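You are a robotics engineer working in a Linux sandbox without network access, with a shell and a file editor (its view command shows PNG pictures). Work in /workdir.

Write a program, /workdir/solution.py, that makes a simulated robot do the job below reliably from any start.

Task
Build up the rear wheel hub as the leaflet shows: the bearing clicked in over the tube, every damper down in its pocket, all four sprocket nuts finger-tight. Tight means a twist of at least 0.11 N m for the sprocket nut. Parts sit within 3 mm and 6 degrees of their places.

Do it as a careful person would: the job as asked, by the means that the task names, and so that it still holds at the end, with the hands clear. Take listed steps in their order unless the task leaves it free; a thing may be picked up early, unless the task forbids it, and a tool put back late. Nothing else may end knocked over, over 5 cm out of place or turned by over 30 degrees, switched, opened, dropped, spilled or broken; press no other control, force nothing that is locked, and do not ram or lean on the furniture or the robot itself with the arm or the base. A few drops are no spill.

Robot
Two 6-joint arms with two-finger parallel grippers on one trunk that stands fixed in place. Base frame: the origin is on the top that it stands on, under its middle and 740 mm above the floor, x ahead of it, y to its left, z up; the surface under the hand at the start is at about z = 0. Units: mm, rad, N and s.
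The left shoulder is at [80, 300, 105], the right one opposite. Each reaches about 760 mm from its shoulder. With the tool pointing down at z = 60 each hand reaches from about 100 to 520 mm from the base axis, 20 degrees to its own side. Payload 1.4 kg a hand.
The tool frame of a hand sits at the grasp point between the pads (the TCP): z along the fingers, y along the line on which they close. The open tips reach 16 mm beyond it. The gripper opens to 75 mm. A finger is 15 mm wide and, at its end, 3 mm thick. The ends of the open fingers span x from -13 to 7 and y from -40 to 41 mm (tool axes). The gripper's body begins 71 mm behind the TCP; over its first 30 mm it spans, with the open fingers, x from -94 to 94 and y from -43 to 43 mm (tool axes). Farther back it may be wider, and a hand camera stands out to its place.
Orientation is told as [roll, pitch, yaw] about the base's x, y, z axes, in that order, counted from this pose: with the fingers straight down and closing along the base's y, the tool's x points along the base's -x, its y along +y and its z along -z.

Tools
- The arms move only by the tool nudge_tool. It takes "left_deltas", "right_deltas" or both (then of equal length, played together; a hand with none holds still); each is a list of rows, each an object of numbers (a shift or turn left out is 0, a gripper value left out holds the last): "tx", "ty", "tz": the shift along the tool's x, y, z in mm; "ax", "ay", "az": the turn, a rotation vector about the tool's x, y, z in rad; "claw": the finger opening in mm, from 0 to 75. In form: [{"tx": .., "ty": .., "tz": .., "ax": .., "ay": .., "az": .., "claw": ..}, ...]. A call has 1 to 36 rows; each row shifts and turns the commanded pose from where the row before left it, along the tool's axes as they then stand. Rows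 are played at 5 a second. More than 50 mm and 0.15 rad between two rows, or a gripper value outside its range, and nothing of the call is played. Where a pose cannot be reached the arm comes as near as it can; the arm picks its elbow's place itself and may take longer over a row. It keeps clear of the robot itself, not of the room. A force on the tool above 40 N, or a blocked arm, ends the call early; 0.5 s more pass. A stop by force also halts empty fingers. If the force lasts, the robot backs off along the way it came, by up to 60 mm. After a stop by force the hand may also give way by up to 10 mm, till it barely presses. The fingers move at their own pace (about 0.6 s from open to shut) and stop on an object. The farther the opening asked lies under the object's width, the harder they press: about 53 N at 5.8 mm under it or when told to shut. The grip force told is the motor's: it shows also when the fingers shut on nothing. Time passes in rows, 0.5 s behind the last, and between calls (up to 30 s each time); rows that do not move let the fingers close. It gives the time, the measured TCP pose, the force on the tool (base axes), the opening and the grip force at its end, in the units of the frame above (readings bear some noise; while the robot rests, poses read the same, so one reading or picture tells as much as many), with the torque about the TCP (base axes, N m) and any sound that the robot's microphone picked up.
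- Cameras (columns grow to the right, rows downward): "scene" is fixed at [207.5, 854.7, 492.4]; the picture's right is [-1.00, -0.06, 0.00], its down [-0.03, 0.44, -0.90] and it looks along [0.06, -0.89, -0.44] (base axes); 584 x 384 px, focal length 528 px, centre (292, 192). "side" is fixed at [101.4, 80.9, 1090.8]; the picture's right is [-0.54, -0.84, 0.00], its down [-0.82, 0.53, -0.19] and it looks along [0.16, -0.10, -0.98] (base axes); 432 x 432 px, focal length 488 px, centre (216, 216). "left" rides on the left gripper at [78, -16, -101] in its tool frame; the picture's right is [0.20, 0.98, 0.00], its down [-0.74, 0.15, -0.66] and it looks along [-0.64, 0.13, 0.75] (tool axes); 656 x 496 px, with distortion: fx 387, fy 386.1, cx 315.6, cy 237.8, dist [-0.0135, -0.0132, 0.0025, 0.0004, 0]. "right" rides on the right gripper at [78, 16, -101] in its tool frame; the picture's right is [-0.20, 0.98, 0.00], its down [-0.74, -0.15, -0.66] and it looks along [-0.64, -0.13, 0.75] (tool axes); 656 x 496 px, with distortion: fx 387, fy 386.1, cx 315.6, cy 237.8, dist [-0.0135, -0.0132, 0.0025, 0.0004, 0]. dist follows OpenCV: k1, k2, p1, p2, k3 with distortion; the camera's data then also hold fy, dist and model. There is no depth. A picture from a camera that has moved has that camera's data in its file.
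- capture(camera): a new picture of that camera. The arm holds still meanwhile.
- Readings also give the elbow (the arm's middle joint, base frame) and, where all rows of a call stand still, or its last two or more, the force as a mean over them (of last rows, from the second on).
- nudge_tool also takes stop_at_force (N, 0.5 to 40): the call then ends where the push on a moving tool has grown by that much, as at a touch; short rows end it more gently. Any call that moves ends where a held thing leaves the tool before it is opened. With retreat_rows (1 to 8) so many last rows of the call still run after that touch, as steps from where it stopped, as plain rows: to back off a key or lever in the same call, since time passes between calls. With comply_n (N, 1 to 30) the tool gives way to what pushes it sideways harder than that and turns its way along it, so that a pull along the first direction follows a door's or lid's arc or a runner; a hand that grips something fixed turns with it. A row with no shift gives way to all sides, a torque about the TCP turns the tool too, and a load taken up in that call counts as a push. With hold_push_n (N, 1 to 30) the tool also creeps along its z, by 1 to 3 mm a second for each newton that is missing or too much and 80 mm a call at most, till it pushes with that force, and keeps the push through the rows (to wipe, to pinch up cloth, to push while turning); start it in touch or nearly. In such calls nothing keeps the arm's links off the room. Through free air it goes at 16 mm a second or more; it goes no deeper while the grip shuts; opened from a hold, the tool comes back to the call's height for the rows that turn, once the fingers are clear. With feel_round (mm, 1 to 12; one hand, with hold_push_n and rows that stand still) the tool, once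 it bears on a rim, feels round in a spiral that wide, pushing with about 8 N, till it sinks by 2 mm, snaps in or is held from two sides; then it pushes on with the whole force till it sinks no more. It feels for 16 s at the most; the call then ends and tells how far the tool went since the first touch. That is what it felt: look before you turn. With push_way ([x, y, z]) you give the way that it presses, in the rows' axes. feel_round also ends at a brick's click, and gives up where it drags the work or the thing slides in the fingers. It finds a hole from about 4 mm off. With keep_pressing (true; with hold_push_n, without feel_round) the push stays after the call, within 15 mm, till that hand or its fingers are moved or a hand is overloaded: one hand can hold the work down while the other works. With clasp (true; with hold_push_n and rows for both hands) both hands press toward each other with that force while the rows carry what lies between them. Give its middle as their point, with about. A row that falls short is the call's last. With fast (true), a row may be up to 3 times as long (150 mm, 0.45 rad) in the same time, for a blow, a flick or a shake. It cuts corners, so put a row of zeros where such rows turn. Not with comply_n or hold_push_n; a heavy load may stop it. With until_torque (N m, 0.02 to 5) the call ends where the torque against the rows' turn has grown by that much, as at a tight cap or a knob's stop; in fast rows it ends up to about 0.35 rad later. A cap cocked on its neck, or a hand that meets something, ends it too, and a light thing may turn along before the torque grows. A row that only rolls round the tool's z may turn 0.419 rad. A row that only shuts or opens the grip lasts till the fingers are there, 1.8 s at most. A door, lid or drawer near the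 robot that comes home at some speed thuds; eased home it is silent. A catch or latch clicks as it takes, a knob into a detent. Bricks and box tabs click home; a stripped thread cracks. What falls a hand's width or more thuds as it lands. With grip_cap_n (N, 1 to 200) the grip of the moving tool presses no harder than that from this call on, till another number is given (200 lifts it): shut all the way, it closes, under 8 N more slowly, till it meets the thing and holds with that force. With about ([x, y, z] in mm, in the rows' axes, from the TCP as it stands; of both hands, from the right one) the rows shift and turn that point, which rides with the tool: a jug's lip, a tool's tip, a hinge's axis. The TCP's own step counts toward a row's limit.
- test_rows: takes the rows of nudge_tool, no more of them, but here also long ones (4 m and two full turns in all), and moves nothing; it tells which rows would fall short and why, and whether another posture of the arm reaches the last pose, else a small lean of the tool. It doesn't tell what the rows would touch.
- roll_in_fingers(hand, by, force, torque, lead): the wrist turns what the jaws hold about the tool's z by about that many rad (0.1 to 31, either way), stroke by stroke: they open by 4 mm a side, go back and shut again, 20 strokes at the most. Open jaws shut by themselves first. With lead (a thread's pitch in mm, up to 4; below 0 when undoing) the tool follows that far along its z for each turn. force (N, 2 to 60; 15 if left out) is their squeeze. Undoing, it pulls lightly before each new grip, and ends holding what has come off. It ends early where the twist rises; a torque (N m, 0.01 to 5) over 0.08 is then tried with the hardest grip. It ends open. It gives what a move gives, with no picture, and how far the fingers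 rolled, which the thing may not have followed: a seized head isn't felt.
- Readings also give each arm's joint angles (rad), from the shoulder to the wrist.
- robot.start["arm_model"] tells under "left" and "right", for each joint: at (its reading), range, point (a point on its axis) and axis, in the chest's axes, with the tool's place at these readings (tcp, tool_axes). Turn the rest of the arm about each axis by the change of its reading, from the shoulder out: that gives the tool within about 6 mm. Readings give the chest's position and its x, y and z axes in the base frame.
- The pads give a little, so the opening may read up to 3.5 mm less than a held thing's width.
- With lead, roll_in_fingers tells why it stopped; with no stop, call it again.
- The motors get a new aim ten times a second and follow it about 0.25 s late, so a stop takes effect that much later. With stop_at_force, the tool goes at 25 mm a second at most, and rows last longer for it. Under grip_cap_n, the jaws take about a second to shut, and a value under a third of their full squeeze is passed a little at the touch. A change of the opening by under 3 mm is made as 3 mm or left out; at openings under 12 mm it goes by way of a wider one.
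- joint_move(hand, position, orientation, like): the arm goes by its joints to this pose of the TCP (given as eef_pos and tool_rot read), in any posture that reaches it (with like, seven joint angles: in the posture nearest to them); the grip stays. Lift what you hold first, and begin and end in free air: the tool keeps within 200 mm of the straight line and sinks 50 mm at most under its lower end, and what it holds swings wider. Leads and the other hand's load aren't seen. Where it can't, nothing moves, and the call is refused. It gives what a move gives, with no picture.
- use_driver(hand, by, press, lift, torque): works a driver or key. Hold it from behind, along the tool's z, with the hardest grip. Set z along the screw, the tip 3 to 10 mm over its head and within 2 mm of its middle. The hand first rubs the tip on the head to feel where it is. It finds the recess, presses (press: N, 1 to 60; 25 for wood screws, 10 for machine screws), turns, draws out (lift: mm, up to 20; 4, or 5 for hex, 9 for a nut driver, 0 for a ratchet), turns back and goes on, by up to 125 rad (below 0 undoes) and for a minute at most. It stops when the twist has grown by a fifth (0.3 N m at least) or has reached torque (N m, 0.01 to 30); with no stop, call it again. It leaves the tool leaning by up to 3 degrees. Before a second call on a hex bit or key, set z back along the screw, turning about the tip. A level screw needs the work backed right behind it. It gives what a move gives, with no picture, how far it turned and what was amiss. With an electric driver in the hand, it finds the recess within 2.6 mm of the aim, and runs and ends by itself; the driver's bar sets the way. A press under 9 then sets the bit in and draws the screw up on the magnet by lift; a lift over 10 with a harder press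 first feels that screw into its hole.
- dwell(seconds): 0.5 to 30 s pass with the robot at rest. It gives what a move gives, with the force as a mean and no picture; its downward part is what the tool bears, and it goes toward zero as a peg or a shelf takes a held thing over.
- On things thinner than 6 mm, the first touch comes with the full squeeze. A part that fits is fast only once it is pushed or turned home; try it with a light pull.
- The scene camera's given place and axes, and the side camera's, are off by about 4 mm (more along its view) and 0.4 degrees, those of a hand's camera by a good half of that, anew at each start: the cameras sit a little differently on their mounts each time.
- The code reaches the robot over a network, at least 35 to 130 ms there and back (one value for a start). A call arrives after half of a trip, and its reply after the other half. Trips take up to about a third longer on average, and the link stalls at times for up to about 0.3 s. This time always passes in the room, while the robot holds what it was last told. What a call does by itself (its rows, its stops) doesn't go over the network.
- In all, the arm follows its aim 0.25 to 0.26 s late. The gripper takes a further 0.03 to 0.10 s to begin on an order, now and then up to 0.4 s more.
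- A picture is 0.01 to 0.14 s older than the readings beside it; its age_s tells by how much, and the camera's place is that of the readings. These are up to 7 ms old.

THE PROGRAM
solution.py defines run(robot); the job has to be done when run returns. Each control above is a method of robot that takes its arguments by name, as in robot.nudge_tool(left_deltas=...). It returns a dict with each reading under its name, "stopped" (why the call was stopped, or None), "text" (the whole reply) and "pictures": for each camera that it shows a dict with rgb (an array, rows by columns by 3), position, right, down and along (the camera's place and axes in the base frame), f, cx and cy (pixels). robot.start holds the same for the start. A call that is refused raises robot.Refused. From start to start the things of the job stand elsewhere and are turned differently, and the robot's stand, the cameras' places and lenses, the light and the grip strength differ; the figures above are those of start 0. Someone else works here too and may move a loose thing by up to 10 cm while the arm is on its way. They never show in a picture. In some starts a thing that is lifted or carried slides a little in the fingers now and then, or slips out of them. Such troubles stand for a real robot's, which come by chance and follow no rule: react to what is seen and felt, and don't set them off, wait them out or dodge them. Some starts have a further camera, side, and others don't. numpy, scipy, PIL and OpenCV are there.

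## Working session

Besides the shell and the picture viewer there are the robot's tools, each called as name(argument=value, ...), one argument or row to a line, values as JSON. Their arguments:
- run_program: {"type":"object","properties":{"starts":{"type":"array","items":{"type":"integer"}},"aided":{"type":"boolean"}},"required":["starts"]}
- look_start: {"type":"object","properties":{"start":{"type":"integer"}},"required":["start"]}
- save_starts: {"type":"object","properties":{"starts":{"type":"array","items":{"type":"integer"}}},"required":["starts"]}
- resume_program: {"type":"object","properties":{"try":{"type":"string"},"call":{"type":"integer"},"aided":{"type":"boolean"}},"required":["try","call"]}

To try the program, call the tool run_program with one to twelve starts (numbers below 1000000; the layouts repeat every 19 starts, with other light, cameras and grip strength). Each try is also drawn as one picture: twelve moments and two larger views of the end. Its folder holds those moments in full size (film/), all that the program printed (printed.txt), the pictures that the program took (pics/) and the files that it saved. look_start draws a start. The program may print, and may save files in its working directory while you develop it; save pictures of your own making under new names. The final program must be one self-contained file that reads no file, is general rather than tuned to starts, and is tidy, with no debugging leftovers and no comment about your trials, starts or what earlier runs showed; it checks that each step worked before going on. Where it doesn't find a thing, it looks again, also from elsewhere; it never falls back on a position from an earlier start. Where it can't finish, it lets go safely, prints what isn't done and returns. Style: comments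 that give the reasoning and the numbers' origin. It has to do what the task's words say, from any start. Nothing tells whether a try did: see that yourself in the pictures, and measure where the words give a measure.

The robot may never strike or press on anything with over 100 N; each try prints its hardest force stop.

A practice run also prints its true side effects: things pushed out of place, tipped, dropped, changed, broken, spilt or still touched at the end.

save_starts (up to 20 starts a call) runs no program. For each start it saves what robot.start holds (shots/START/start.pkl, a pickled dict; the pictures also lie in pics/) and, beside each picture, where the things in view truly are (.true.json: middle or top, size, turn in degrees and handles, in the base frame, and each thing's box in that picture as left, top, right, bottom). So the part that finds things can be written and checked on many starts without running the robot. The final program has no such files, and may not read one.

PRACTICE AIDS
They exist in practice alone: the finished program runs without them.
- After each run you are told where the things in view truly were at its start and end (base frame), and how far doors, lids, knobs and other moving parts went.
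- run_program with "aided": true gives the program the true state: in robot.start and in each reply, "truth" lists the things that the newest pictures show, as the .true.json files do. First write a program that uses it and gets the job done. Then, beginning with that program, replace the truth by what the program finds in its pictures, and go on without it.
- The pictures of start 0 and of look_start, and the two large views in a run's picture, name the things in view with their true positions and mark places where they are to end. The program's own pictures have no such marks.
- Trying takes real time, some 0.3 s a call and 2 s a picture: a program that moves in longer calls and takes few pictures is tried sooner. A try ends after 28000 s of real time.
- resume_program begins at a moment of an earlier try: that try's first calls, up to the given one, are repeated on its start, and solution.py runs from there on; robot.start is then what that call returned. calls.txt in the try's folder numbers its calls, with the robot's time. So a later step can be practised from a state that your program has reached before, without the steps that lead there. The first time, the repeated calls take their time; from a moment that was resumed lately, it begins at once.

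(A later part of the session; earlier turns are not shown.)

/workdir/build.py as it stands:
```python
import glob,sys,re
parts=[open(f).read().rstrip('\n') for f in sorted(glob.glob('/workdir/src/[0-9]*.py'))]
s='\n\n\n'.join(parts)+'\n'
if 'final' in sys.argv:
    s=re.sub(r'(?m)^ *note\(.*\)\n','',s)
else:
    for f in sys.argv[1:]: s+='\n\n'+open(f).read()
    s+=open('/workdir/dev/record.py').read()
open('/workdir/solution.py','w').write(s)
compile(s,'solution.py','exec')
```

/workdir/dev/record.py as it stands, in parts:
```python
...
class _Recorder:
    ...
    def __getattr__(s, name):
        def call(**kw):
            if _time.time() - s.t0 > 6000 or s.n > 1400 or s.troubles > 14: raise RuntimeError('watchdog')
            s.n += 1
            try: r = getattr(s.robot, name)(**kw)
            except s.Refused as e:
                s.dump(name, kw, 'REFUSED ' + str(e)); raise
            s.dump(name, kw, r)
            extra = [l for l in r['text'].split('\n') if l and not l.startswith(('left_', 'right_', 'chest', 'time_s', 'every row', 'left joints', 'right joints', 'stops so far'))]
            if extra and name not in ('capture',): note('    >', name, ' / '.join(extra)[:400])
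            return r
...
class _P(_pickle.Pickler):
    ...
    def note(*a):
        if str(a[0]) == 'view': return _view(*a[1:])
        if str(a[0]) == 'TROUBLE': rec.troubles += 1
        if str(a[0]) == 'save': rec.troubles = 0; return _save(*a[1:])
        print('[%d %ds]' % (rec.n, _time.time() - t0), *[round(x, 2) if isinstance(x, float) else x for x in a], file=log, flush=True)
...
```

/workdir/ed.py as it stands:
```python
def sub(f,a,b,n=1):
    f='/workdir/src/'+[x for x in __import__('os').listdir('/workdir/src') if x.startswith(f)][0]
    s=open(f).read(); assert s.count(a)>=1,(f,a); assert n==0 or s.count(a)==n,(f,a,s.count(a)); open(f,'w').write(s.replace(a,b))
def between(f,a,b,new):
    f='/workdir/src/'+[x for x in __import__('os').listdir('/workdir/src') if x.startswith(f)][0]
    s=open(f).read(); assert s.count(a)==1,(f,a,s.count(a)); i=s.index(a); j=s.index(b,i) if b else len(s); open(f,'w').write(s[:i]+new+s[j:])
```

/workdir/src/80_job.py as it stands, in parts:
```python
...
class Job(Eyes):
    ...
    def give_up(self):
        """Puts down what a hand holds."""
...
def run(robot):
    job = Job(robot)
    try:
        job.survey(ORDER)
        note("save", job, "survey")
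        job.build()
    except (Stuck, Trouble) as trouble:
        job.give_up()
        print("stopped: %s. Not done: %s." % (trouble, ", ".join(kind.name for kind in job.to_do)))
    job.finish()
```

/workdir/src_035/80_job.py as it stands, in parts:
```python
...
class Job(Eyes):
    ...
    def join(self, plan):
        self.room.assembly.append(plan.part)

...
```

```bash
cd /workdir && tail -3 v/r229.txt v/r231.txt | cut -c1-200; grep -c "base" v/r229.txt v/r231.txt; grep -a TROUBLE runs/045_start231/log.txt | cut -c1-100
```

```text
v/r229.txt:135
v/r231.txt:101
tail: option used in invalid context -- 3
```

```bash
cd /workdir && tail -n 3 v/r229.txt | cut -c1-200; tail -n 5 v/r231.txt | cut -c1-200; grep -a "^\[51[0-9]" runs/045_start231/log.txt | cut -c1-160 | head
```

```text
615   press 7.3 7.54 [-1.8, -2.0, 17.0] False
616   base wheel 0.7 96 [-0.1 -0.1  0.3  0.4  0.5 -0.8]
616   felt 0.64 left 0
512    other (-31, 0.17) (-19, 0.21, 99)
512   see nut (-31, 0.17, True, array([  0. ,  -0. , -17.9,   2.2,  -6.4,   0.1]), 'z', 0.05821000251047279)
512 TROUBLE the nut isn't where it was
nut: the nut isn't where it was
END 519
[512 2927s]   see nut (83, 0.81, True, array([ -0.43,   0.26, -12.92,   3.79,   0.71,   0.13]), 'z', 0.13309313996163427)
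[518 2934s]   took nut 15.7 [ 0.1  -0.03  0.17 -0.56 -0.54 -0.44]
```

```bash
cd /workdir && grep -a "PLAN" v/r231.txt | tail -n 2 | cut -c1-150; grep -a "PLAN" runs/045_start231/log.txt | cut -c1-150 | tail -n 5; python3 - <<'E'
from ed import *
sub('80',"""    except (Stuck, Trouble) as trouble:
        job.give_up()
        print("stopped: %s. Not done: %s." % (trouble, ", ".join(kind.name for kind in job.to_do)))
""","""    except Exception as trouble:  # whatever stops the job, the hands are to end empty and clear
        note(__import__("traceback").format_exc())
        print("stopped: %s. Not done: %s." % (trouble, ", ".join(kind.name for kind in job.to_do)))
        job.give_up()
""")
E
sed -i 's/s.t0 > 6000/s.t0 > 5400/' dev/record.py; python3 t31.py 045_start245 survey 2>&1 | grep -a "TURNED\|base\|END" | head; cat v/t6_0.txt v/t6_1.txt | grep -v "^==" | grep "relay\|FAIL" | cut -c1-170 | head -50
```

```text
490 PLAN nut [ 124. -185.    6.] 0 right lean 6 cost 7.86 False [150.   0.   6.]
507 PLAN nut [150. -60.   6.] 0 left lean -8 cost 5.25 True [32. 32. 48.]
[409 2370s] PLAN nut [ 478. -292.   18.] 0 right lean -16 cost 8.44 True [32. 32. 48.]
[425 2424s] PLAN nut [150.   0.   6.] 0 left lean -4 cost 3.17 True [-32.  32.  48.]
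[490 2877s] PLAN nut [ 124. -185.    6.] 0 right lean 6 cost 7.85 False [150.   0.   6.]
[507 2916s] PLAN nut [150.   0.   6.] 0 left lean -8 cost 5.22 True [32. 32. 48.]
[579 3491s] PLAN collar [ 232. -275.   24.] 0 right lean -16 cost 2.95 True [ 0.  0. 47.]
44   base hub 0.74 140 [-0.2 -0.  -0.1 -0.1 -1.6  0.2]
44   TURNED -4.0 0.8 0.5
46   base hub 0.79 158 [-0.2 -0.  -0.  -0.2 -0.1 -0.1]
48   base hub 0.78 154 [-0.4 -0.1 -0.1  0.  -0.6 -1.2]
50   base hub 0.76 152 [-0.3 -0.1  0.1  0.3  0.1 -0.1]
52   base hub 0.73 147 [-0.3 -0.1  0.2  0.7  0.1 -0. ]
59   base hub 0.83 168 [-0.1  0.1 -0.1 -0.3  0.3  0.4]
66   base hub 0.76 142 [-0.4  0.5  0.3  0.6  0.7 -1.4]
   tube - | [180 -44] t89 relay l84 c26.2 pt6 -> [150 -60] t89 | then - | [150 -60] t89 relay l48 c7.4 pt42 -> [250 200] t0 | then l-16 c2.7 pt15 13s 
   nut - | [508  36] t179 relay l138 c38.3 pt41 -> [250  60] t99 | then - | [250  60] t99 relay l-66 c13.2 pt34 -> [150 -60] t20 | then r-4 c3.7 pt3 11s 
   nut - | [502 -28] t99 relay r-108 c36.3 pt12 -> [ 270 -100] t90 | then - | [ 270 -100] t90 relay r-48 c13.2 pt42 -> [ 330 -100] t0 | then r-16 c7.5 pt15 10s 
   nut - | [197  36] t0 relay l6 c4.6 pt5 -> [150 120] t0 | then l0 c2.7 pt0 6s 
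   tube - | [ 126 -107] t89 relay r60 c9.2 pt30 -> [ 330 -260] t9 | then r-8 c1.7 pt8 6s 
   nut - | [492 109] t179 relay l168 c51.9 pt11 -> [150 -60] t179 | then - | [150 -60] t179 relay r132 c38.7 pt48 -> [ 270 -140] t90 | then - | [ 270 -140] t90 relay r-60
   tube - | [181 -43] t89 relay l84 c26.1 pt6 -> [150   0] t89 | then - | [150   0] t90 relay r48 c7.4 pt42 -> [ 190 -120] t0 | then r-8 c1.8 pt8 12s 
   sprocket - | [391 188] t0 relay l0 c33.8 pt0 -> [150  60] t0 | then r-4 c9.6 pt3 2s 
   nut - | [508  40] t179 relay l138 c38.4 pt41 -> [270  60] t99 | then - | [270  60] t99 relay l-66 c13.3 pt34 -> [150 -60] t20 | then r-4 c3.8 pt3 10s 
   damper - | [491 106] t36 relay l-48 c5.8 pt11 -> [290 -20] t0 | then l0 c2.2 pt0 2s 
   nut - | [ 203 -214] t97 relay r54 c12.4 pt44 -> [250 -60] t9 | then l0 c2.8 pt0 17s 
   nut - | [500 208] t99 relay l-108 c29.5 pt9 -> [150   0] t90 | then - | [150   0] t90 relay r42 c8.1 pt48 -> [250 -60] t0 | then l0 c2.8 pt0 22s 
   nut - | [137  73] t179 relay r132 c34.6 pt48 -> [310   0] t90 | then - | [310   0] t90 relay r-84 c15.1 pt5 -> [250   0] t29 | then l0 c2.7 pt0 11s 
   damper - | [459  36] t0 relay r-16 c4.8 pt16 -> [ 330 -200] t0 | then r-8 c2.8 pt8 2s 
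   damper - | [ 490 -192] t34 relay r-42 c6.1 pt7 -> [ 390 -260] t0 | then r-8 c2.6 pt8 2s 
   nut - | [288 -96] t0 relay r12 c8.3 pt12 -> [150 -60] t0 | then r-12 c5.9 pt12 5s 
   tube - | [ 176 -160] t89 relay r-66 c9.0 pt23 -> [150  40] t9 | then l-8 c1.8 pt8 4s 
   damper - | [488 106] t36 relay l-48 c5.9 pt11 -> [290 -20] t0 | then l0 c2.2 pt0 2s 
   nut - | [ 200 -213] t97 relay r60 c12.9 pt37 -> [250   0] t20 | then l0 c2.7 pt0 8s 
   nut - | [499 206] t98 relay l-108 c29.5 pt10 -> [150  60] t89 | then - | [150  60] t90 relay r42 c8.1 pt48 -> [250 -60] t0 | then l0 c2.9 pt0 9s 
   damper - | [511   0] t58 relay l-78 c14.3 pt19 -> [150 -60] t29 | then l-8 c2.5 pt7 3s 
   collar - | [ 196 -235] t90 relay r-60 c9.3 pt30 -> [150  60] t9 | then l-8 c2.3 pt8 5s 
   nut - | [ 126 -186] t0 relay r6 c5.1 pt5 -> [150   0] t0 | then l0 c2.7 pt0 4s 
   nut l-4 c13.5 pt4 | [327 -40] t0 relay r18 c6.2 pt17 -> [150 -60] t0 | then l-4 c3.4 pt3 5s 
   nut - | [501 -32] t99 relay r-108 c35.0 pt14 -> [ 270 -100] t90 | then - | [ 270 -100] t90 relay r-48 c13.1 pt42 -> [ 330 -100] t0 | then r-16 c7.4 pt15 11s 
   damper - | [509   2] t53 relay l-72 c12.3 pt18 -> [ 310 -100] t20 | then l-8 c3.1 pt7 2s 
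   collar - | [ 195 -234] t90 relay r-60 c9.7 pt30 -> [150  60] t9 | then l-8 c2.3 pt8 6s 
```

```bash
cd /workdir && python3 lint.py | grep -v "^unused [a-z_]* in"; python3 build.py && wc -l solution.py && python3 -c "import ast;ast.parse(open('solution.py').read())" && cp -r src src_049 && ls && df -h . && free -m
```

```text
unused globals ['NUT_ON_SIDE', '_io', '_os', '_sys']
unused methods ['persistent_id']
unread attrs []
unknown []
2815 solution.py
ba1.py
ba2.py
ba3.py
base0.py
base1.py
build.py
cl.py
collect.py
cr.py
dev
ds.py
e1.py
e2.py
e3.py
ed.py
ef.py
em.py
em2.py
exp_cal.py
fg.py
fg2.py
fg3.py
last.sh
lg.sh
lib.py
lint.py
mont.py
ov.py
pics
runs
sh1.py
sh2.py
shots
solution.py
src
src_035
src_036
src_038
src_039
src_042
src_044
src_045
src_049
src_old
start0
sv.py
t1.py
t10.py
t11.py
t12.py
t13.py
t14.py
t15.py
t16.py
t17.py
t18.py
t19.py
t2.py
t20.py
t21.py
t22.py
t23.py
t24.py
t25.py
t26.py
t27.py
t28.py
t29.py
t3.py
t30.py
t31.py
t32.py
t33.py
t34.py
t35.py
t36.py
t37.py
t38.py
t4.py
t40.py
t41.py
t42.py
t43.py
t44.py
t45.py
t46.py
t47.py
t48.py
t49.py
t5.py
t50.py
t51.py
t52.py
t53.py
t54.py
t55.py
t56.py
t57.py
t58.py
t59.py
t6.py
t60.py
t61.py
t62.py
t63.py
t64.py
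t65.py
t66.py
t67.py
t7.py
t8.py
t9.py
tr.py
v
Filesystem      Size  Used Avail Use% Mounted on
/dev/vda        252G   16G   66G  19% /
               total        used        free      shared  buff/cache   available
Mem:            3984         419        3237          13         579        3565
Swap:              0           0           0
```

run_program(
  starts=[264,255,265,260,247,250,252,257,262,253],
)

```text
start 264: the program ran to its end; ended at 1484 s after 1004 calls; force stops 0; side effects: none; picture: runs/049_start264/film.png
truly, at the start (base frame, mm): long distance tube middle [176.0, 36.0, 22.0], turned 174.0 degrees; black rubber damper middle [472.0, 72.0, 22.0], turned 36.0 degrees; black rubber damper middle [402.0, -154.0, 22.0], turned -111.0 degrees; black rubber damper middle [359.0, -327.0, 15.0], turned 89.0 degrees; black rubber damper middle [268.0, -286.0, 22.0], turned -95.0 degrees; sprocket carrier middle [280.0, 220.0, 33.0], turned -90.0 degrees; gold sprocket middle [392.0, 332.0, 29.0], turned -90.0 degrees; short black axle collar middle [170.0, -223.0, 12.0], turned 178.0 degrees; orange wheel bearing middle [169.0, 95.0, 6.0], turned -136.0 degrees; sprocket nut middle [483.0, -108.0, 19.0], turned 170.0 degrees; sprocket nut middle [499.0, -157.0, 7.0], turned -162.0 degrees; sprocket nut middle [377.0, -283.0, 19.0], turned -22.0 degrees; hub parts board middle [350.0, 60.0, 13.0], turned -90.0 degrees; rear wheel hub middle [315.0, 60.0, 49.0], turned -90.0 degrees; hub leaflet middle [625.0, 60.0, 133.0], turned -90.0 degrees; orange shop t-shirt middle [408.0, 633.0, 44.0], its own corners (two of the hem, then the upper outer ends) [[400.0, 727.0, 3.0], [426.0, 623.0, 2.0], [279.0, 714.0, 12.0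], [467.0, 702.0, 1.0]], the middle of its top edge [376.0, 523.0, 5.0], 12% lying open
truly, at the end (base frame, mm): long distance tube middle [339.0, 64.0, 48.0], turned -135.0 degrees; black rubber damper middle [354.0, 28.0, 72.0], turned -70.0 degrees; black rubber damper middle [302.0, 52.0, 72.0], turned -160.0 degrees; black rubber damper middle [326.0, 101.0, 72.0], turned 111.0 degrees; sprocket carrier middle [340.0, 66.0, 89.0], turned -160.0 degrees; gold sprocket middle [339.0, 65.0, 94.0], turned -70.0 degrees; short black axle collar middle [340.0, 66.0, 103.0], turned 1.0 degrees; orange wheel bearing middle [339.0, 64.0, 76.0], turned -116.0 degrees; sprocket nut middle [380.0, 46.0, 103.0], turned -108.0 degrees; sprocket nut middle [299.0, 85.0, 103.0], turned -77.0 degrees; sprocket nut middle [359.0, 106.0, 103.0], turned 48.0 degrees; sprocket nut middle [320.0, 25.0, 103.0], turned 167.0 degrees; rear wheel hub middle [339.0, 64.0, 49.0], turned -69.0 degrees; hub parts board middle [350.0, 60.0, 13.0], turned -90.0 degrees; orange shop t-shirt middle [408.0, 633.0, 44.0], its own corners (two of the hem, then the upper outer ends) [[400.0, 727.0, 3.0], [426.0, 623.0, 2.0], [279.0, 714.0, 12.0], [467.0, 702.0, 1.0]], the middle of its top edge [376.0, 523.0, 5.0], 12% lying open
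tube: the tube wasn't between the fingers
tube: the tube wasn't between the fingers
tube: the tube isn't where it was
tube: the tube isn't where it was
nut: the right hand can't get there
nut: the nut isn't where it was
nut: the nut isn't where it was
nut: the nut isn't where it was
collar: the collar isn't where it was
collar: the collar lies otherwise than it seemed

start 255: the program ran to its end; ended at 912 s after 615 calls; force stops 0; side effects: none; picture: runs/049_start255/film.png
truly, at the start (base frame, mm): long distance tube middle [137.0, -184.0, 22.0], turned 159.0 degrees; black rubber damper middle [316.0, -225.0, 22.0], turned 2.0 degrees; black rubber damper middle [428.0, -89.0, 22.0], turned -22.0 degrees; black rubber damper middle [415.0, -374.0, 22.0], turned 29.0 degrees; black rubber damper middle [234.0, -415.0, 21.0], turned 3.0 degrees; sprocket carrier middle [230.0, 120.0, 33.0], turned -90.0 degrees; gold sprocket middle [342.0, 232.0, 29.0], turned -90.0 degrees; short black axle collar middle [142.0, -328.0, 12.0], turned 116.0 degrees; orange wheel bearing middle [221.0, -172.0, 18.0], turned 138.0 degrees; sprocket nut middle [353.0, 119.0, 19.0], turned -137.0 degrees; sprocket nut middle [386.0, 16.0, 19.0], turned 94.0 degrees; sprocket nut middle [133.0, -64.0, 7.0], turned 45.0 degrees; sprocket nut middle [287.0, -386.0, 19.0], turned 4.0 degrees; orange shop t-shirt middle [358.0, 533.0, 44.0], its own corners (two of the hem, then the upper outer ends) [[350.0, 627.0, 3.0], [376.0, 523.0, 2.0], [229.0, 614.0, 12.0], [417.0, 602.0, 1.0]], the middle of its top edge [326.0, 423.0, 5.0], 12% lying open; rear wheel hub middle [265.0, -40.0, 49.0], turned -90.0 degrees; hub parts board middle [300.0, -40.0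, 13.0], turned -90.0 degrees
truly, at the end (base frame, mm): long distance tube middle [267.0, -40.0, 48.0], turned -65.0 degrees; black rubber damper middle [266.0, -79.0, 72.0], turned -91.0 degrees; black rubber damper middle [305.0, -39.0, 72.0], turned -1.0 degrees; black rubber damper middle [227.0, -38.0, 72.0], turned 179.0 degrees; black rubber damper middle [268.0, -1.0, 72.0], turned 89.0 degrees; sprocket carrier middle [268.0, -39.0, 89.0], turned -91.0 degrees; gold sprocket middle [268.0, -39.0, 94.0], turned -91.0 degrees; short black axle collar middle [268.0, -39.0, 103.0], turned -19.0 degrees; orange wheel bearing middle [266.0, -40.0, 76.0], turned 153.0 degrees; sprocket nut middle [237.0, -7.0, 103.0], turned -88.0 degrees; sprocket nut middle [300.0, -8.0, 103.0], turned 49.0 degrees; sprocket nut middle [299.0, -71.0, 103.0], turned 69.0 degrees; sprocket nut middle [235.0, -70.0, 103.0], turned 144.0 degrees; orange shop t-shirt middle [358.0, 533.0, 44.0], its own corners (two of the hem, then the upper outer ends) [[350.0, 627.0, 3.0], [376.0, 523.0, 2.0], [229.0, 614.0, 12.0], [417.0, 602.0, 1.0]], the middle of its top edge [326.0, 423.0, 5.0], 12% lying open; rear wheel hub middle [266.0, -40.0, 49.0], turned -91.0 degrees; hub parts board middle [300.0, -40.0, 13.0], turned -90.0 degrees
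nut: stopped in row 10 (left hand): the held thing left the tool; the commanded pose is now the measured one

start 265: the program ran to its end; ended at 1460 s after 969 calls; force stops 0; side effects: none; picture: runs/049_start265/film.png
truly, at the start (base frame, mm): long distance tube middle [179.0, 89.0, 22.0], turned -57.0 degrees; black rubber damper middle [498.0, 6.0, 19.0], turned -19.0 degrees; black rubber damper middle [373.0, -153.0, 22.0], turned -163.0 degrees; black rubber damper middle [270.0, -319.0, 18.0], turned 113.0 degrees; black rubber damper middle [475.0, -202.0, 22.0], turned -57.0 degrees; sprocket carrier middle [280.0, 220.0, 33.0], turned -90.0 degrees; gold sprocket middle [392.0, 332.0, 29.0], turned -90.0 degrees; short black axle collar middle [186.0, -231.0, 11.0], turned 90.0 degrees; orange wheel bearing middle [143.0, -27.0, 6.0], turned 71.0 degrees; sprocket nut middle [460.0, -94.0, 19.0], turned -4.0 degrees; sprocket nut middle [381.0, -82.0, 19.0], turned -72.0 degrees; sprocket nut middle [231.0, -146.0, 19.0], turned -27.0 degrees; sprocket nut middle [442.0, -332.0, 7.0], turned 88.0 degrees; rear wheel hub middle [315.0, 60.0, 49.0], turned -90.0 degrees; hub parts board middle [350.0, 60.0, 13.0], turned -90.0 degrees; hub leaflet middle [625.0, 60.0, 133.0], turned -90.0 degrees
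truly, at the end (base frame, mm): long distance tube middle [317.0, 60.0, 48.0], turned -30.0 degrees; black rubber damper middle [316.0, 99.0, 72.0], turned 88.0 degrees; black rubber damper middle [315.0, 21.0, 72.0], turned -91.0 degrees; black rubber damper middle [276.0, 61.0, 72.0], turned 179.0 degrees; black rubber damper middle [354.0, 59.0, 72.0], turned 0.0 degrees; sprocket carrier middle [316.0, 60.0, 89.0], turned 178.0 degrees; gold sprocket middle [315.0, 60.0, 94.0], turned 178.0 degrees; short black axle collar middle [315.0, 60.0, 103.0], turned 168.0 degrees; orange wheel bearing middle [316.0, 60.0, 76.0], turned 99.0 degrees; sprocket nut middle [283.0, 30.0, 103.0], turned 101.0 degrees; sprocket nut middle [346.0, 27.0, 103.0], turned -36.0 degrees; sprocket nut middle [285.0, 93.0, 103.0], turned 87.0 degrees; sprocket nut middle [349.0, 91.0, 103.0], turned -113.0 degrees; rear wheel hub middle [316.0, 60.0, 49.0], turned -90.0 degrees; orange shop t-shirt middle [408.0, 633.0, 44.0], its own corners (two of the hem, then the upper outer ends) [[400.0, 727.0, 3.0], [426.0, 623.0, 2.0], [279.0, 714.0, 12.0], [467.0, 702.0, 1.0]], the middle of its top edge [376.0, 523.0, 5.0], 12% lying open; hub parts board middle [350.0, 60.0, 13.0], turned -90.0 degrees
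bearing: the bearing isn't where it was
bearing: the bearing isn't where it was
damper: the damper lies otherwise than it seemed
carrier: stopped in row 15 (left hand): the held thing left the tool; the commanded pose is now the measured one

start 260: the program ran to its end; ended at 1010 s after 682 calls; force stops 0; side effects: none; picture: runs/049_start260/film.png
truly, at the start (base frame, mm): long distance tube middle [179.0, 98.0, 22.0], turned -96.0 degrees; black rubber damper middle [480.0, -66.0, 22.0], turned 179.0 degrees; black rubber damper middle [412.0, -136.0, 22.0], turned 90.0 degrees; black rubber damper middle [385.0, -214.0, 22.0], turned -173.0 degrees; black rubber damper middle [453.0, -331.0, 17.0], turned -147.0 degrees; sprocket carrier middle [280.0, 220.0, 33.0], turned -90.0 degrees; gold sprocket middle [392.0, 332.0, 29.0], turned -90.0 degrees; short black axle collar middle [280.0, -252.0, 24.0], turned 178.0 degrees; orange wheel bearing middle [129.0, -28.0, 6.0], turned -112.0 degrees; sprocket nut middle [500.0, 26.0, 7.0], turned -75.0 degrees; sprocket nut middle [412.0, 72.0, 19.0], turned 174.0 degrees; sprocket nut middle [201.0, 45.0, 7.0], turned 111.0 degrees; sprocket nut middle [439.0, -265.0, 19.0], turned 62.0 degrees; rear wheel hub middle [315.0, 60.0, 49.0], turned -90.0 degrees; hub parts board middle [350.0, 60.0, 13.0], turned -90.0 degrees; hub leaflet middle [625.0, 60.0, 133.0], turned -90.0 degrees
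truly, at the end (base frame, mm): long distance tube middle [315.0, 61.0, 48.0], turned -66.0 degrees; black rubber damper middle [317.0, 99.0, 72.0], turned 90.0 degrees; black rubber damper middle [276.0, 62.0, 72.0], turned 180.0 degrees; black rubber damper middle [317.0, 21.0, 72.0], turned -90.0 degrees; black rubber damper middle [354.0, 61.0, 72.0], turned 0.0 degrees; sprocket carrier middle [317.0, 62.0, 89.0], turned 180.0 degrees; gold sprocket middle [317.0, 62.0, 94.0], turned -180.0 degrees; short black axle collar middle [317.0, 62.0, 103.0], turned -108.0 degrees; orange wheel bearing middle [315.0, 60.0, 76.0], turned -113.0 degrees; sprocket nut middle [349.0, 30.0, 103.0], turned -53.0 degrees; sprocket nut middle [349.0, 94.0, 103.0], turned 172.0 degrees; sprocket nut middle [286.0, 94.0, 103.0], turned -8.0 degrees; sprocket nut middle [285.0, 30.0, 103.0], turned 174.0 degrees; rear wheel hub middle [315.0, 60.0, 49.0], turned -90.0 degrees; orange shop t-shirt middle [408.0, 633.0, 44.0], its own corners (two of the hem, then the upper outer ends) [[400.0, 727.0, 3.0], [426.0, 623.0, 2.0], [279.0, 714.0, 12.0], [467.0, 702.0, 1.0]], the middle of its top edge [376.0, 523.0, 5.0], 12% lying open; hub parts board middle [350.0, 60.0, 13.0], turned -90.0 degrees
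sprocket: stopped in row 10 (left hand): the held thing left the tool; the commanded pose is now the measured one

start 247: the program ran to its end; ended at 931 s after 647 calls; force stops 0; side effects: none; picture: runs/049_start247/film.png
truly, at the start (base frame, mm): long distance tube middle [217.0, 50.0, 34.0], turned -81.0 degrees; black rubber damper middle [478.0, -142.0, 22.0], turned 29.0 degrees; black rubber damper middle [449.0, 37.0, 22.0], turned -144.0 degrees; black rubber damper middle [339.0, -272.0, 22.0], turned -81.0 degrees; black rubber damper middle [435.0, -333.0, 22.0], turned 110.0 degrees; sprocket carrier middle [280.0, 170.0, 33.0], turned -90.0 degrees; gold sprocket middle [392.0, 282.0, 29.0], turned -90.0 degrees; short black axle collar middle [263.0, -274.0, 24.0], turned -95.0 degrees; orange wheel bearing middle [149.0, 13.0, 6.0], turned -129.0 degrees; sprocket nut middle [390.0, -129.0, 19.0], turned 40.0 degrees; sprocket nut middle [439.0, -205.0, 19.0], turned 172.0 degrees; sprocket nut middle [197.0, -106.0, 7.0], turned -58.0 degrees; sprocket nut middle [242.0, -336.0, 19.0], turned 88.0 degrees; orange shop t-shirt middle [408.0, 583.0, 44.0], its own corners (two of the hem, then the upper outer ends) [[400.0, 677.0, 3.0], [426.0, 573.0, 2.0], [279.0, 664.0, 12.0], [467.0, 652.0, 1.0]], the middle of its top edge [376.0, 473.0, 5.0], 12% lying open; rear wheel hub middle [315.0, 10.0, 49.0], turned -90.0 degrees; hub parts board middle [350.0, 10.0, 13.0], turned -90.0 degrees
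truly, at the end (base frame, mm): long distance tube middle [314.0, 10.0, 48.0], turned -96.0 degrees; black rubber damper middle [354.0, 11.0, 72.0], turned 0.0 degrees; black rubber damper middle [314.0, 49.0, 72.0], turned 90.0 degrees; black rubber damper middle [313.0, -29.0, 72.0], turned -91.0 degrees; black rubber damper middle [275.0, 12.0, 72.0], turned 179.0 degrees; sprocket carrier middle [313.0, 12.0, 89.0], turned 179.0 degrees; gold sprocket middle [314.0, 11.0, 94.0], turned 179.0 degrees; short black axle collar middle [313.0, 12.0, 103.0], turned 128.0 degrees; orange wheel bearing middle [315.0, 10.0, 76.0], turned -115.0 degrees; sprocket nut middle [344.0, -21.0, 103.0], turned 99.0 degrees; sprocket nut middle [346.0, 43.0, 103.0], turned -96.0 degrees; sprocket nut middle [282.0, 44.0, 103.0], turned -161.0 degrees; sprocket nut middle [281.0, -19.0, 103.0], turned -100.0 degrees; orange shop t-shirt middle [408.0, 583.0, 44.0], its own corners (two of the hem, then the upper outer ends) [[400.0, 677.0, 3.0], [426.0, 573.0, 2.0], [279.0, 664.0, 12.0], [467.0, 652.0, 1.0]], the middle of its top edge [376.0, 473.0, 5.0], 12% lying open; rear wheel hub middle [315.0, 10.0, 49.0], turned -91.0 degrees; hub parts board middle [350.0, 10.0, 13.0], turned -90.0 degrees
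sprocket: stopped in row 6 (left hand): the held thing left the tool; the commanded pose is now the measured one

start 250: the program ran to its end; ended at 937 s after 654 calls; force stops 0; side effects: none; picture: runs/049_start250/film.png
truly, at the start (base frame, mm): long distance tube middle [260.0, -179.0, 34.0], turned 53.0 degrees; black rubber damper middle [395.0, -152.0, 22.0], turned 80.0 degrees; black rubber damper middle [452.0, 125.0, 22.0], turned -143.0 degrees; black rubber damper middle [312.0, -286.0, 22.0], turned 34.0 degrees; black rubber damper middle [411.0, -238.0, 22.0], turned -152.0 degrees; sprocket carrier middle [280.0, 220.0, 33.0], turned -90.0 degrees; gold sprocket middle [392.0, 332.0, 29.0], turned -90.0 degrees; short black axle collar middle [232.0, -274.0, 24.0], turned 103.0 degrees; orange wheel bearing middle [196.0, -139.0, 6.0], turned 105.0 degrees; sprocket nut middle [291.0, -117.0, 19.0], turned 6.0 degrees; sprocket nut middle [415.0, 14.0, 19.0], turned -169.0 degrees; sprocket nut middle [124.0, -184.0, 7.0], turned -138.0 degrees; sprocket nut middle [477.0, -292.0, 19.0], turned -113.0 degrees; rear wheel hub middle [315.0, 60.0, 49.0], turned -90.0 degrees; hub parts board middle [350.0, 60.0, 13.0], turned -90.0 degrees; hub leaflet middle [622.0, -48.0, 133.0], turned -91.0 degrees
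truly, at the end (base frame, mm): long distance tube middle [316.0, 61.0, 48.0], turned 102.0 degrees; black rubber damper middle [318.0, 100.0, 72.0], turned 89.0 degrees; black rubber damper middle [277.0, 62.0, 72.0], turned 179.0 degrees; black rubber damper middle [317.0, 22.0, 72.0], turned -90.0 degrees; black rubber damper middle [355.0, 61.0, 72.0], turned -1.0 degrees; sprocket carrier middle [318.0, 62.0, 89.0], turned 179.0 degrees; gold sprocket middle [318.0, 62.0, 94.0], turned 179.0 degrees; short black axle collar middle [318.0, 63.0, 103.0], turned -169.0 degrees; orange wheel bearing middle [316.0, 61.0, 76.0], turned -166.0 degrees; sprocket nut middle [287.0, 95.0, 103.0], turned -130.0 degrees; sprocket nut middle [286.0, 31.0, 103.0], turned -136.0 degrees; sprocket nut middle [350.0, 94.0, 103.0], turned -4.0 degrees; sprocket nut middle [349.0, 30.0, 103.0], turned -43.0 degrees; rear wheel hub middle [316.0, 61.0, 49.0], turned -91.0 degrees; hub parts board middle [350.0, 60.0, 13.0], turned -90.0 degrees; orange shop t-shirt middle [408.0, 633.0, 44.0], its own corners (two of the hem, then the upper outer ends) [[400.0, 727.0, 3.0], [426.0, 623.0, 2.0], [279.0, 714.0, 12.0], [467.0, 702.0, 1.0]], the middle of its top edge [376.0, 523.0, 5.0], 12% lying open
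nut: stopped in row 10 (left hand): the held thing left the tool; the commanded pose is now the measured one

start 252: the program ran to its end; ended at 655 s after 538 calls; force stops 4, the hardest at 156 N; side effects: rh carrier is still touched; rh nut is still touched; rh sprocket is still touched; rh sprocket does not stay where it was left; rh nut does not stay where it was left; picture: runs/049_start252/film.png
truly, at the start (base frame, mm): long distance tube middle [178.0, -86.0, 22.0], turned -45.0 degrees; black rubber damper middle [463.0, 129.0, 22.0], turned -34.0 degrees; black rubber damper middle [495.0, -188.0, 17.0], turned -6.0 degrees; black rubber damper middle [283.0, -247.0, 22.0], turned 160.0 degrees; black rubber damper middle [375.0, -375.0, 17.0], turned 112.0 degrees; sprocket carrier middle [280.0, 170.0, 33.0], turned -90.0 degrees; gold sprocket middle [392.0, 282.0, 29.0], turned -90.0 degrees; short black axle collar middle [152.0, -260.0, 12.0], turned -69.0 degrees; orange wheel bearing middle [119.0, -36.0, 6.0], turned -120.0 degrees; sprocket nut middle [293.0, -93.0, 19.0], turned 42.0 degrees; sprocket nut middle [460.0, 50.0, 19.0], turned -12.0 degrees; sprocket nut middle [153.0, 16.0, 7.0], turned -100.0 degrees; sprocket nut middle [484.0, -334.0, 19.0], turned -142.0 degrees; orange shop t-shirt middle [408.0, 583.0, 44.0], its own corners (two of the hem, then the upper outer ends) [[400.0, 677.0, 3.0], [426.0, 573.0, 2.0], [279.0, 664.0, 12.0], [467.0, 652.0, 1.0]], the middle of its top edge [376.0, 473.0, 5.0], 12% lying open; rear wheel hub middle [315.0, 10.0, 49.0], turned -90.0 degrees; hub parts board middle [350.0, 10.0, 13.0], turned -90.0 degrees
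truly, at the end (base frame, mm): long distance tube middle [307.0, -60.0, 48.0], turned 1.0 degrees; black rubber damper middle [281.0, -32.0, 72.0], turned 132.0 degrees; black rubber damper middle [334.0, -32.0, 72.0], turned 43.0 degrees; black rubber damper middle [278.0, -85.0, 72.0], turned -138.0 degrees; black rubber damper middle [332.0, -88.0, 72.0], turned -48.0 degrees; sprocket carrier middle [373.0, -51.0, 109.0], turned -55.0 degrees; gold sprocket middle [391.0, -41.0, 153.0], turned -7.0 degrees; short black axle collar middle [152.0, -260.0, 12.0], turned -69.0 degrees; orange wheel bearing middle [307.0, -60.0, 76.0], turned -139.0 degrees; sprocket nut middle [298.0, -138.0, 19.0], turned 25.0 degrees; sprocket nut middle [461.0, 50.0, 19.0], turned -11.0 degrees; sprocket nut middle [381.0, -71.0, 153.0], turned -162.0 degrees; sprocket nut middle [21.0, 62.0, 8.0], turned 118.0 degrees; rear wheel hub middle [307.0, -60.0, 49.0], turned -48.0 degrees; hub parts board middle [351.0, 10.0, 13.0], turned -90.0 degrees; hub leaflet middle [631.0, 11.0, 133.0], turned -89.0 degrees
nut: stopped in row 2 (left hand): the held thing left the tool; the commanded pose is now the measured one
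nut: the nut doesn't show in the fingers
nut: stopped in row 15 (right hand): the force on the tool passed its limit at 156 N (the readings are from after the stop); the commanded pose is now the measured one
nut: the wheel isn't where it was
nut: stopped in row 6 (right hand): the force on the tool passed its limit at 40 N (the readings are from after the stop); the commanded pose is now the measured one
nut: stopped in row 11 (left hand): the force on the tool passed its limit at 40 N (the readings are from after the stop); the commanded pose is now the measured one
nut: stopped in row 27 (left hand): the force on the tool passed its limit at 44 N (the readings are from after the stop); the commanded pose is now the measured one
nut: there is no place to look from
nut: row 1 steps farther than a row can; nothing moved
nut: row 1 steps farther than a row can; nothing moved
nut: row 1 steps farther than a row can; nothing moved
nut: row 1 steps farther than a row can; nothing moved
nut: row 1 steps farther than a row can; nothing moved
nut: row 1 steps farther than a row can; nothing moved
nut: row 1 steps farther than a row can; nothing moved
nut: row 1 steps farther than a row can; nothing moved
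stopped: watchdog. Not done: nut, nut, nut, collar.
                                                                  ^^^^^^^^^^^^^^^^^^^^^^^^^^^^^^
RuntimeError: watchdog

start 257: the program ran to its end; ended at 1015 s after 699 calls; force stops 0; side effects: none; picture: runs/049_start257/film.png
truly, at the start (base frame, mm): long distance tube middle [183.0, 35.0, 22.0], turned 89.0 degrees; black rubber damper middle [495.0, 107.0, 17.0], turned -4.0 degrees; black rubber damper middle [310.0, -54.0, 22.0], turned 114.0 degrees; black rubber damper middle [283.0, -222.0, 19.0], turned 177.0 degrees; black rubber damper middle [404.0, -232.0, 10.0], turned 65.0 degrees; sprocket carrier middle [280.0, 320.0, 33.0], turned -90.0 degrees; gold sprocket middle [392.0, 432.0, 29.0], turned -90.0 degrees; short black axle collar middle [257.0, -139.0, 24.0], turned 69.0 degrees; orange wheel bearing middle [198.0, -41.0, 12.0], turned 1.0 degrees; sprocket nut middle [506.0, 208.0, 8.0], turned -3.0 degrees; sprocket nut middle [378.0, 27.0, 19.0], turned -14.0 degrees; sprocket nut middle [140.0, 76.0, 7.0], turned -170.0 degrees; sprocket nut middle [204.0, -209.0, 8.0], turned 75.0 degrees; rear wheel hub middle [315.0, 160.0, 49.0], turned -90.0 degrees; hub parts board middle [350.0, 160.0, 13.0], turned -90.0 degrees; hub leaflet middle [623.0, 179.0, 133.0], turned -90.0 degrees
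truly, at the end (base frame, mm): long distance tube middle [314.0, 160.0, 48.0], turned -166.0 degrees; black rubber damper middle [354.0, 158.0, 72.0], turned -1.0 degrees; black rubber damper middle [316.0, 199.0, 72.0], turned 89.0 degrees; black rubber damper middle [315.0, 121.0, 72.0], turned -91.0 degrees; black rubber damper middle [276.0, 159.0, 72.0], turned 179.0 degrees; sprocket carrier middle [316.0, 159.0, 89.0], turned -92.0 degrees; gold sprocket middle [316.0, 159.0, 94.0], turned 179.0 degrees; short black axle collar middle [316.0, 159.0, 103.0], turned 114.0 degrees; orange wheel bearing middle [315.0, 160.0, 76.0], turned -15.0 degrees; sprocket nut middle [347.0, 126.0, 103.0], turned -179.0 degrees; sprocket nut middle [285.0, 191.0, 103.0], turned -173.0 degrees; sprocket nut middle [283.0, 128.0, 103.0], turned -67.0 degrees; sprocket nut middle [348.0, 190.0, 103.0], turned 70.0 degrees; rear wheel hub middle [315.0, 160.0, 49.0], turned -90.0 degrees; hub parts board middle [350.0, 160.0, 13.0], turned -90.0 degrees
nut: the nut lies otherwise than it seemed
nut: the nut lies otherwise than it seemed

start 262: the program ran to its end; ended at 982 s after 677 calls; force stops 0; side effects: none; picture: runs/049_start262/film.png
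truly, at the start (base frame, mm): long distance tube middle [218.0, -106.0, 34.0], turned 20.0 degrees; black rubber damper middle [434.0, -2.0, 22.0], turned -149.0 degrees; black rubber damper middle [412.0, -236.0, 22.0], turned 90.0 degrees; black rubber damper middle [505.0, -356.0, 16.0], turned -32.0 degrees; black rubber damper middle [274.0, -430.0, 17.0], turned 149.0 degrees; sprocket carrier middle [280.0, 120.0, 33.0], turned -90.0 degrees; gold sprocket middle [392.0, 232.0, 29.0], turned -90.0 degrees; short black axle collar middle [184.0, -348.0, 12.0], turned 111.0 degrees; orange wheel bearing middle [137.0, -48.0, 6.0], turned 50.0 degrees; sprocket nut middle [471.0, -110.0, 19.0], turned 117.0 degrees; sprocket nut middle [309.0, -221.0, 19.0], turned 93.0 degrees; sprocket nut middle [236.0, -194.0, 19.0], turned 23.0 degrees; sprocket nut middle [292.0, -355.0, 19.0], turned -68.0 degrees; orange shop t-shirt middle [408.0, 533.0, 44.0], its own corners (two of the hem, then the upper outer ends) [[400.0, 627.0, 3.0], [426.0, 523.0, 2.0], [279.0, 614.0, 12.0], [467.0, 602.0, 1.0]], the middle of its top edge [376.0, 423.0, 5.0], 12% lying open; rear wheel hub middle [315.0, -40.0, 49.0], turned -90.0 degrees; hub parts board middle [350.0, -40.0, 13.0], turned -90.0 degrees
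truly, at the end (base frame, mm): long distance tube middle [317.0, -42.0, 48.0], turned 38.0 degrees; black rubber damper middle [318.0, -2.0, 72.0], turned 90.0 degrees; black rubber damper middle [278.0, -41.0, 72.0], turned 180.0 degrees; black rubber damper middle [356.0, -40.0, 72.0], turned 0.0 degrees; black rubber damper middle [318.0, -81.0, 72.0], turned -90.0 degrees; sprocket carrier middle [318.0, -40.0, 89.0], turned 179.0 degrees; gold sprocket middle [318.0, -40.0, 94.0], turned -90.0 degrees; short black axle collar middle [318.0, -41.0, 103.0], turned 126.0 degrees; orange wheel bearing middle [317.0, -42.0, 76.0], turned 5.0 degrees; sprocket nut middle [350.0, -9.0, 103.0], turned 155.0 degrees; sprocket nut middle [286.0, -8.0, 103.0], turned -162.0 degrees; sprocket nut middle [349.0, -72.0, 103.0], turned -175.0 degrees; sprocket nut middle [286.0, -72.0, 103.0], turned 80.0 degrees; orange shop t-shirt middle [408.0, 533.0, 44.0], its own corners (two of the hem, then the upper outer ends) [[400.0, 627.0, 3.0], [426.0, 523.0, 2.0], [279.0, 614.0, 12.0], [467.0, 602.0, 1.0]], the middle of its top edge [376.0, 423.0, 5.0], 12% lying open; rear wheel hub middle [317.0, -42.0, 49.0], turned -90.0 degrees; hub parts board middle [351.0, -40.0, 13.0], turned -90.0 degrees
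nut: the fingers have missed the nut
nut: the fingers have missed the nut
collar: the collar has tipped in the fingers

start 253: the program ran to its end; ended at 1063 s after 746 calls; force stops 0; side effects: none; picture: runs/049_start253/film.png
truly, at the start (base frame, mm): long distance tube middle [175.0, -115.0, 22.0], turned 116.0 degrees; black rubber damper middle [426.0, -86.0, 22.0], turned 96.0 degrees; black rubber damper middle [300.0, -101.0, 22.0], turned 162.0 degrees; black rubber damper middle [412.0, -202.0, 22.0], turned -90.0 degrees; black rubber damper middle [415.0, -291.0, 22.0], turned -44.0 degrees; sprocket carrier middle [280.0, 220.0, 33.0], turned -90.0 degrees; gold sprocket middle [392.0, 332.0, 29.0], turned -90.0 degrees; short black axle collar middle [197.0, -256.0, 12.0], turned 27.0 degrees; orange wheel bearing middle [224.0, -163.0, 18.0], turned -161.0 degrees; sprocket nut middle [428.0, 172.0, 19.0], turned -175.0 degrees; sprocket nut middle [169.0, 20.0, 7.0], turned -124.0 degrees; sprocket nut middle [504.0, -184.0, 7.0], turned -61.0 degrees; rear wheel hub middle [315.0, 60.0, 49.0], turned -90.0 degrees; hub parts board middle [350.0, 60.0, 13.0], turned -90.0 degrees; hub leaflet middle [627.0, 71.0, 133.0], turned -89.0 degrees; orange shop t-shirt middle [408.0, 633.0, 44.0], its own corners (two of the hem, then the upper outer ends) [[400.0, 727.0, 3.0], [426.0, 623.0, 2.0], [279.0, 714.0, 12.0], [467.0, 702.0, 1.0]], the middle of its top edge [376.0, 523.0, 5.0], 12% lying open
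truly, at the end (base frame, mm): long distance tube middle [317.0, 60.0, 48.0], turned 146.0 degrees; black rubber damper middle [317.0, 100.0, 72.0], turned 89.0 degrees; black rubber damper middle [277.0, 61.0, 72.0], turned 180.0 degrees; black rubber damper middle [316.0, 21.0, 72.0], turned -91.0 degrees; black rubber damper middle [355.0, 59.0, 72.0], turned -1.0 degrees; sprocket carrier middle [317.0, 60.0, 89.0], turned -92.0 degrees; gold sprocket middle [317.0, 59.0, 94.0], turned 178.0 degrees; short black axle collar middle [317.0, 60.0, 103.0], turned -7.0 degrees; orange wheel bearing middle [316.0, 60.0, 76.0], turned -178.0 degrees; sprocket nut middle [348.0, 27.0, 103.0], turned -88.0 degrees; sprocket nut middle [350.0, 91.0, 103.0], turned -123.0 degrees; sprocket nut middle [286.0, 93.0, 103.0], turned -15.0 degrees; sprocket nut middle [284.0, 29.0, 103.0], turned 63.0 degrees; rear wheel hub middle [316.0, 60.0, 49.0], turned -90.0 degrees; orange shop t-shirt middle [408.0, 633.0, 44.0], its own corners (two of the hem, then the upper outer ends) [[400.0, 727.0, 3.0], [426.0, 623.0, 2.0], [279.0, 714.0, 12.0], [467.0, 702.0, 1.0]], the middle of its top edge [376.0, 523.0, 5.0], 12% lying open; hub parts board middle [350.0, 60.0, 13.0], turned -90.0 degrees
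nut: the nut isn't where it was
nut: the nut lies otherwise than it seemed
nut: the nut lies otherwise than it seemed
```

```bash
cd /workdir && grep -a "TROUBLE\|TURNED" runs/049_start*/log.txt | cut -c1-190; cat lg.sh
```

```text
runs/049_start247/log.txt:[282 1009s] TROUBLE stopped in row 6 (left hand): the held thing left the tool; the commanded pose is now the measured one
runs/049_start250/log.txt:[357 1416s] TROUBLE stopped in row 10 (left hand): the held thing left the tool; the commanded pose is now the measured one
runs/049_start252/log.txt:[385 1823s] TROUBLE stopped in row 2 (left hand): the held thing left the tool; the commanded pose is now the measured one
runs/049_start252/log.txt:[417 1926s] TROUBLE the nut doesn't show in the fingers
runs/049_start252/log.txt:[428 1985s] TROUBLE stopped in row 15 (right hand): the force on the tool passed its limit at 156 N (the readings are from after the stop); the commanded pose is no
runs/049_start252/log.txt:[433 1995s] TROUBLE the wheel isn't where it was
runs/049_start252/log.txt:[464 2029s] TROUBLE stopped in row 6 (right hand): the force on the tool passed its limit at 40 N (the readings are from after the stop); the commanded pose is now 
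runs/049_start252/log.txt:[480 2072s] TROUBLE stopped in row 11 (left hand): the force on the tool passed its limit at 40 N (the readings are from after the stop); the commanded pose is now 
runs/049_start252/log.txt:[497 2174s] TROUBLE stopped in row 27 (left hand): the force on the tool passed its limit at 44 N (the readings are from after the stop); the commanded pose is now 
runs/049_start252/log.txt:[522 2259s] TROUBLE there is no place to look from
runs/049_start252/log.txt:[524 2260s] TROUBLE row 1 steps farther than a row can; nothing moved
runs/049_start252/log.txt:[526 2261s] TROUBLE row 1 steps farther than a row can; nothing moved
runs/049_start252/log.txt:[528 2263s] TROUBLE row 1 steps farther than a row can; nothing moved
runs/049_start252/log.txt:[530 2264s] TROUBLE row 1 steps farther than a row can; nothing moved
runs/049_start252/log.txt:[532 2265s] TROUBLE row 1 steps farther than a row can; nothing moved
runs/049_start252/log.txt:[534 2266s] TROUBLE row 1 steps farther than a row can; nothing moved
runs/049_start252/log.txt:[536 2267s] TROUBLE row 1 steps farther than a row can; nothing moved
runs/049_start252/log.txt:[538 2268s] TROUBLE row 1 steps farther than a row can; nothing moved
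runs/049_start253/log.txt:[522 2628s] TROUBLE the nut isn't where it was
runs/049_start253/log.txt:[561 2749s] TROUBLE the nut lies otherwise than it seemed
runs/049_start253/log.txt:[590 2835s] TROUBLE the nut lies otherwise than it seemed
runs/049_start255/log.txt:[551 3008s] TROUBLE stopped in row 10 (left hand): the held thing left the tool; the commanded pose is now the measured one
runs/049_start257/log.txt:[382 1576s]   TURNED -2.5 0.76 0.64
runs/049_start257/log.txt:[454 2037s] TROUBLE the nut lies otherwise than it seemed
runs/049_start257/log.txt:[547 2608s] TROUBLE the nut lies otherwise than it seemed
runs/049_start260/log.txt:[283 910s] TROUBLE stopped in row 10 (left hand): the held thing left the tool; the commanded pose is now the measured one
runs/049_start262/log.txt:[364 1650s] TROUBLE the fingers have missed the nut
runs/049_start262/log.txt:[444 2347s] TROUBLE the fingers have missed the nut
runs/049_start262/log.txt:[648 3723s] TROUBLE the collar has tipped in the fingers
runs/049_start264/log.txt:[117 546s] TROUBLE the tube wasn't between the fingers
runs/049_start264/log.txt:[138 586s] TROUBLE the tube wasn't between the fingers
runs/049_start264/log.txt:[151 626s] TROUBLE the tube isn't where it was
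runs/049_start264/log.txt:[189 737s] TROUBLE the tube isn't where it was
runs/049_start264/log.txt:[270 986s]   TURNED -4.0 0.82 0.54
runs/049_start264/log.txt:[635 2553s]   TURNED 3.0 0.76 0.51
runs/049_start264/log.txt:[641 2610s] TROUBLE the right hand can't get there
runs/049_start264/log.txt:[702 3059s] TROUBLE the nut isn't where it was
runs/049_start264/log.txt:[784 3588s] TROUBLE the nut isn't where it was
runs/049_start264/log.txt:[792 3612s] TROUBLE the nut isn't where it was
runs/049_start264/log.txt:[905 4221s] TROUBLE the collar isn't where it was
runs/049_start264/log.txt:[962 4308s] TROUBLE the collar lies otherwise than it seemed
runs/049_start265/log.txt:[73 441s] TROUBLE the bearing isn't where it was
runs/049_start265/log.txt:[254 973s] TROUBLE the bearing isn't where it was
runs/049_start265/log.txt:[454 1590s] TROUBLE the damper lies otherwise than it seemed
runs/049_start265/log.txt:[515 1806s] TROUBLE stopped in row 15 (left hand): the held thing left the tool; the commanded pose is now the measured one
#!/bin/bash
# lg.sh RUN from to [exclude-regex]: log lines by call number
awk -v a=$2 -v b=$3 '{n=substr($1,2)+0} n>=a && n<=b' /workdir/runs/$1/log.txt | grep -v "nudge_tool stops so far: [0-9]*, the hardest at [0-9]* N$" | grep -v "${4:-XXXX}" | sed 's/  */ /g' | cut -c1-${W:-190}
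```

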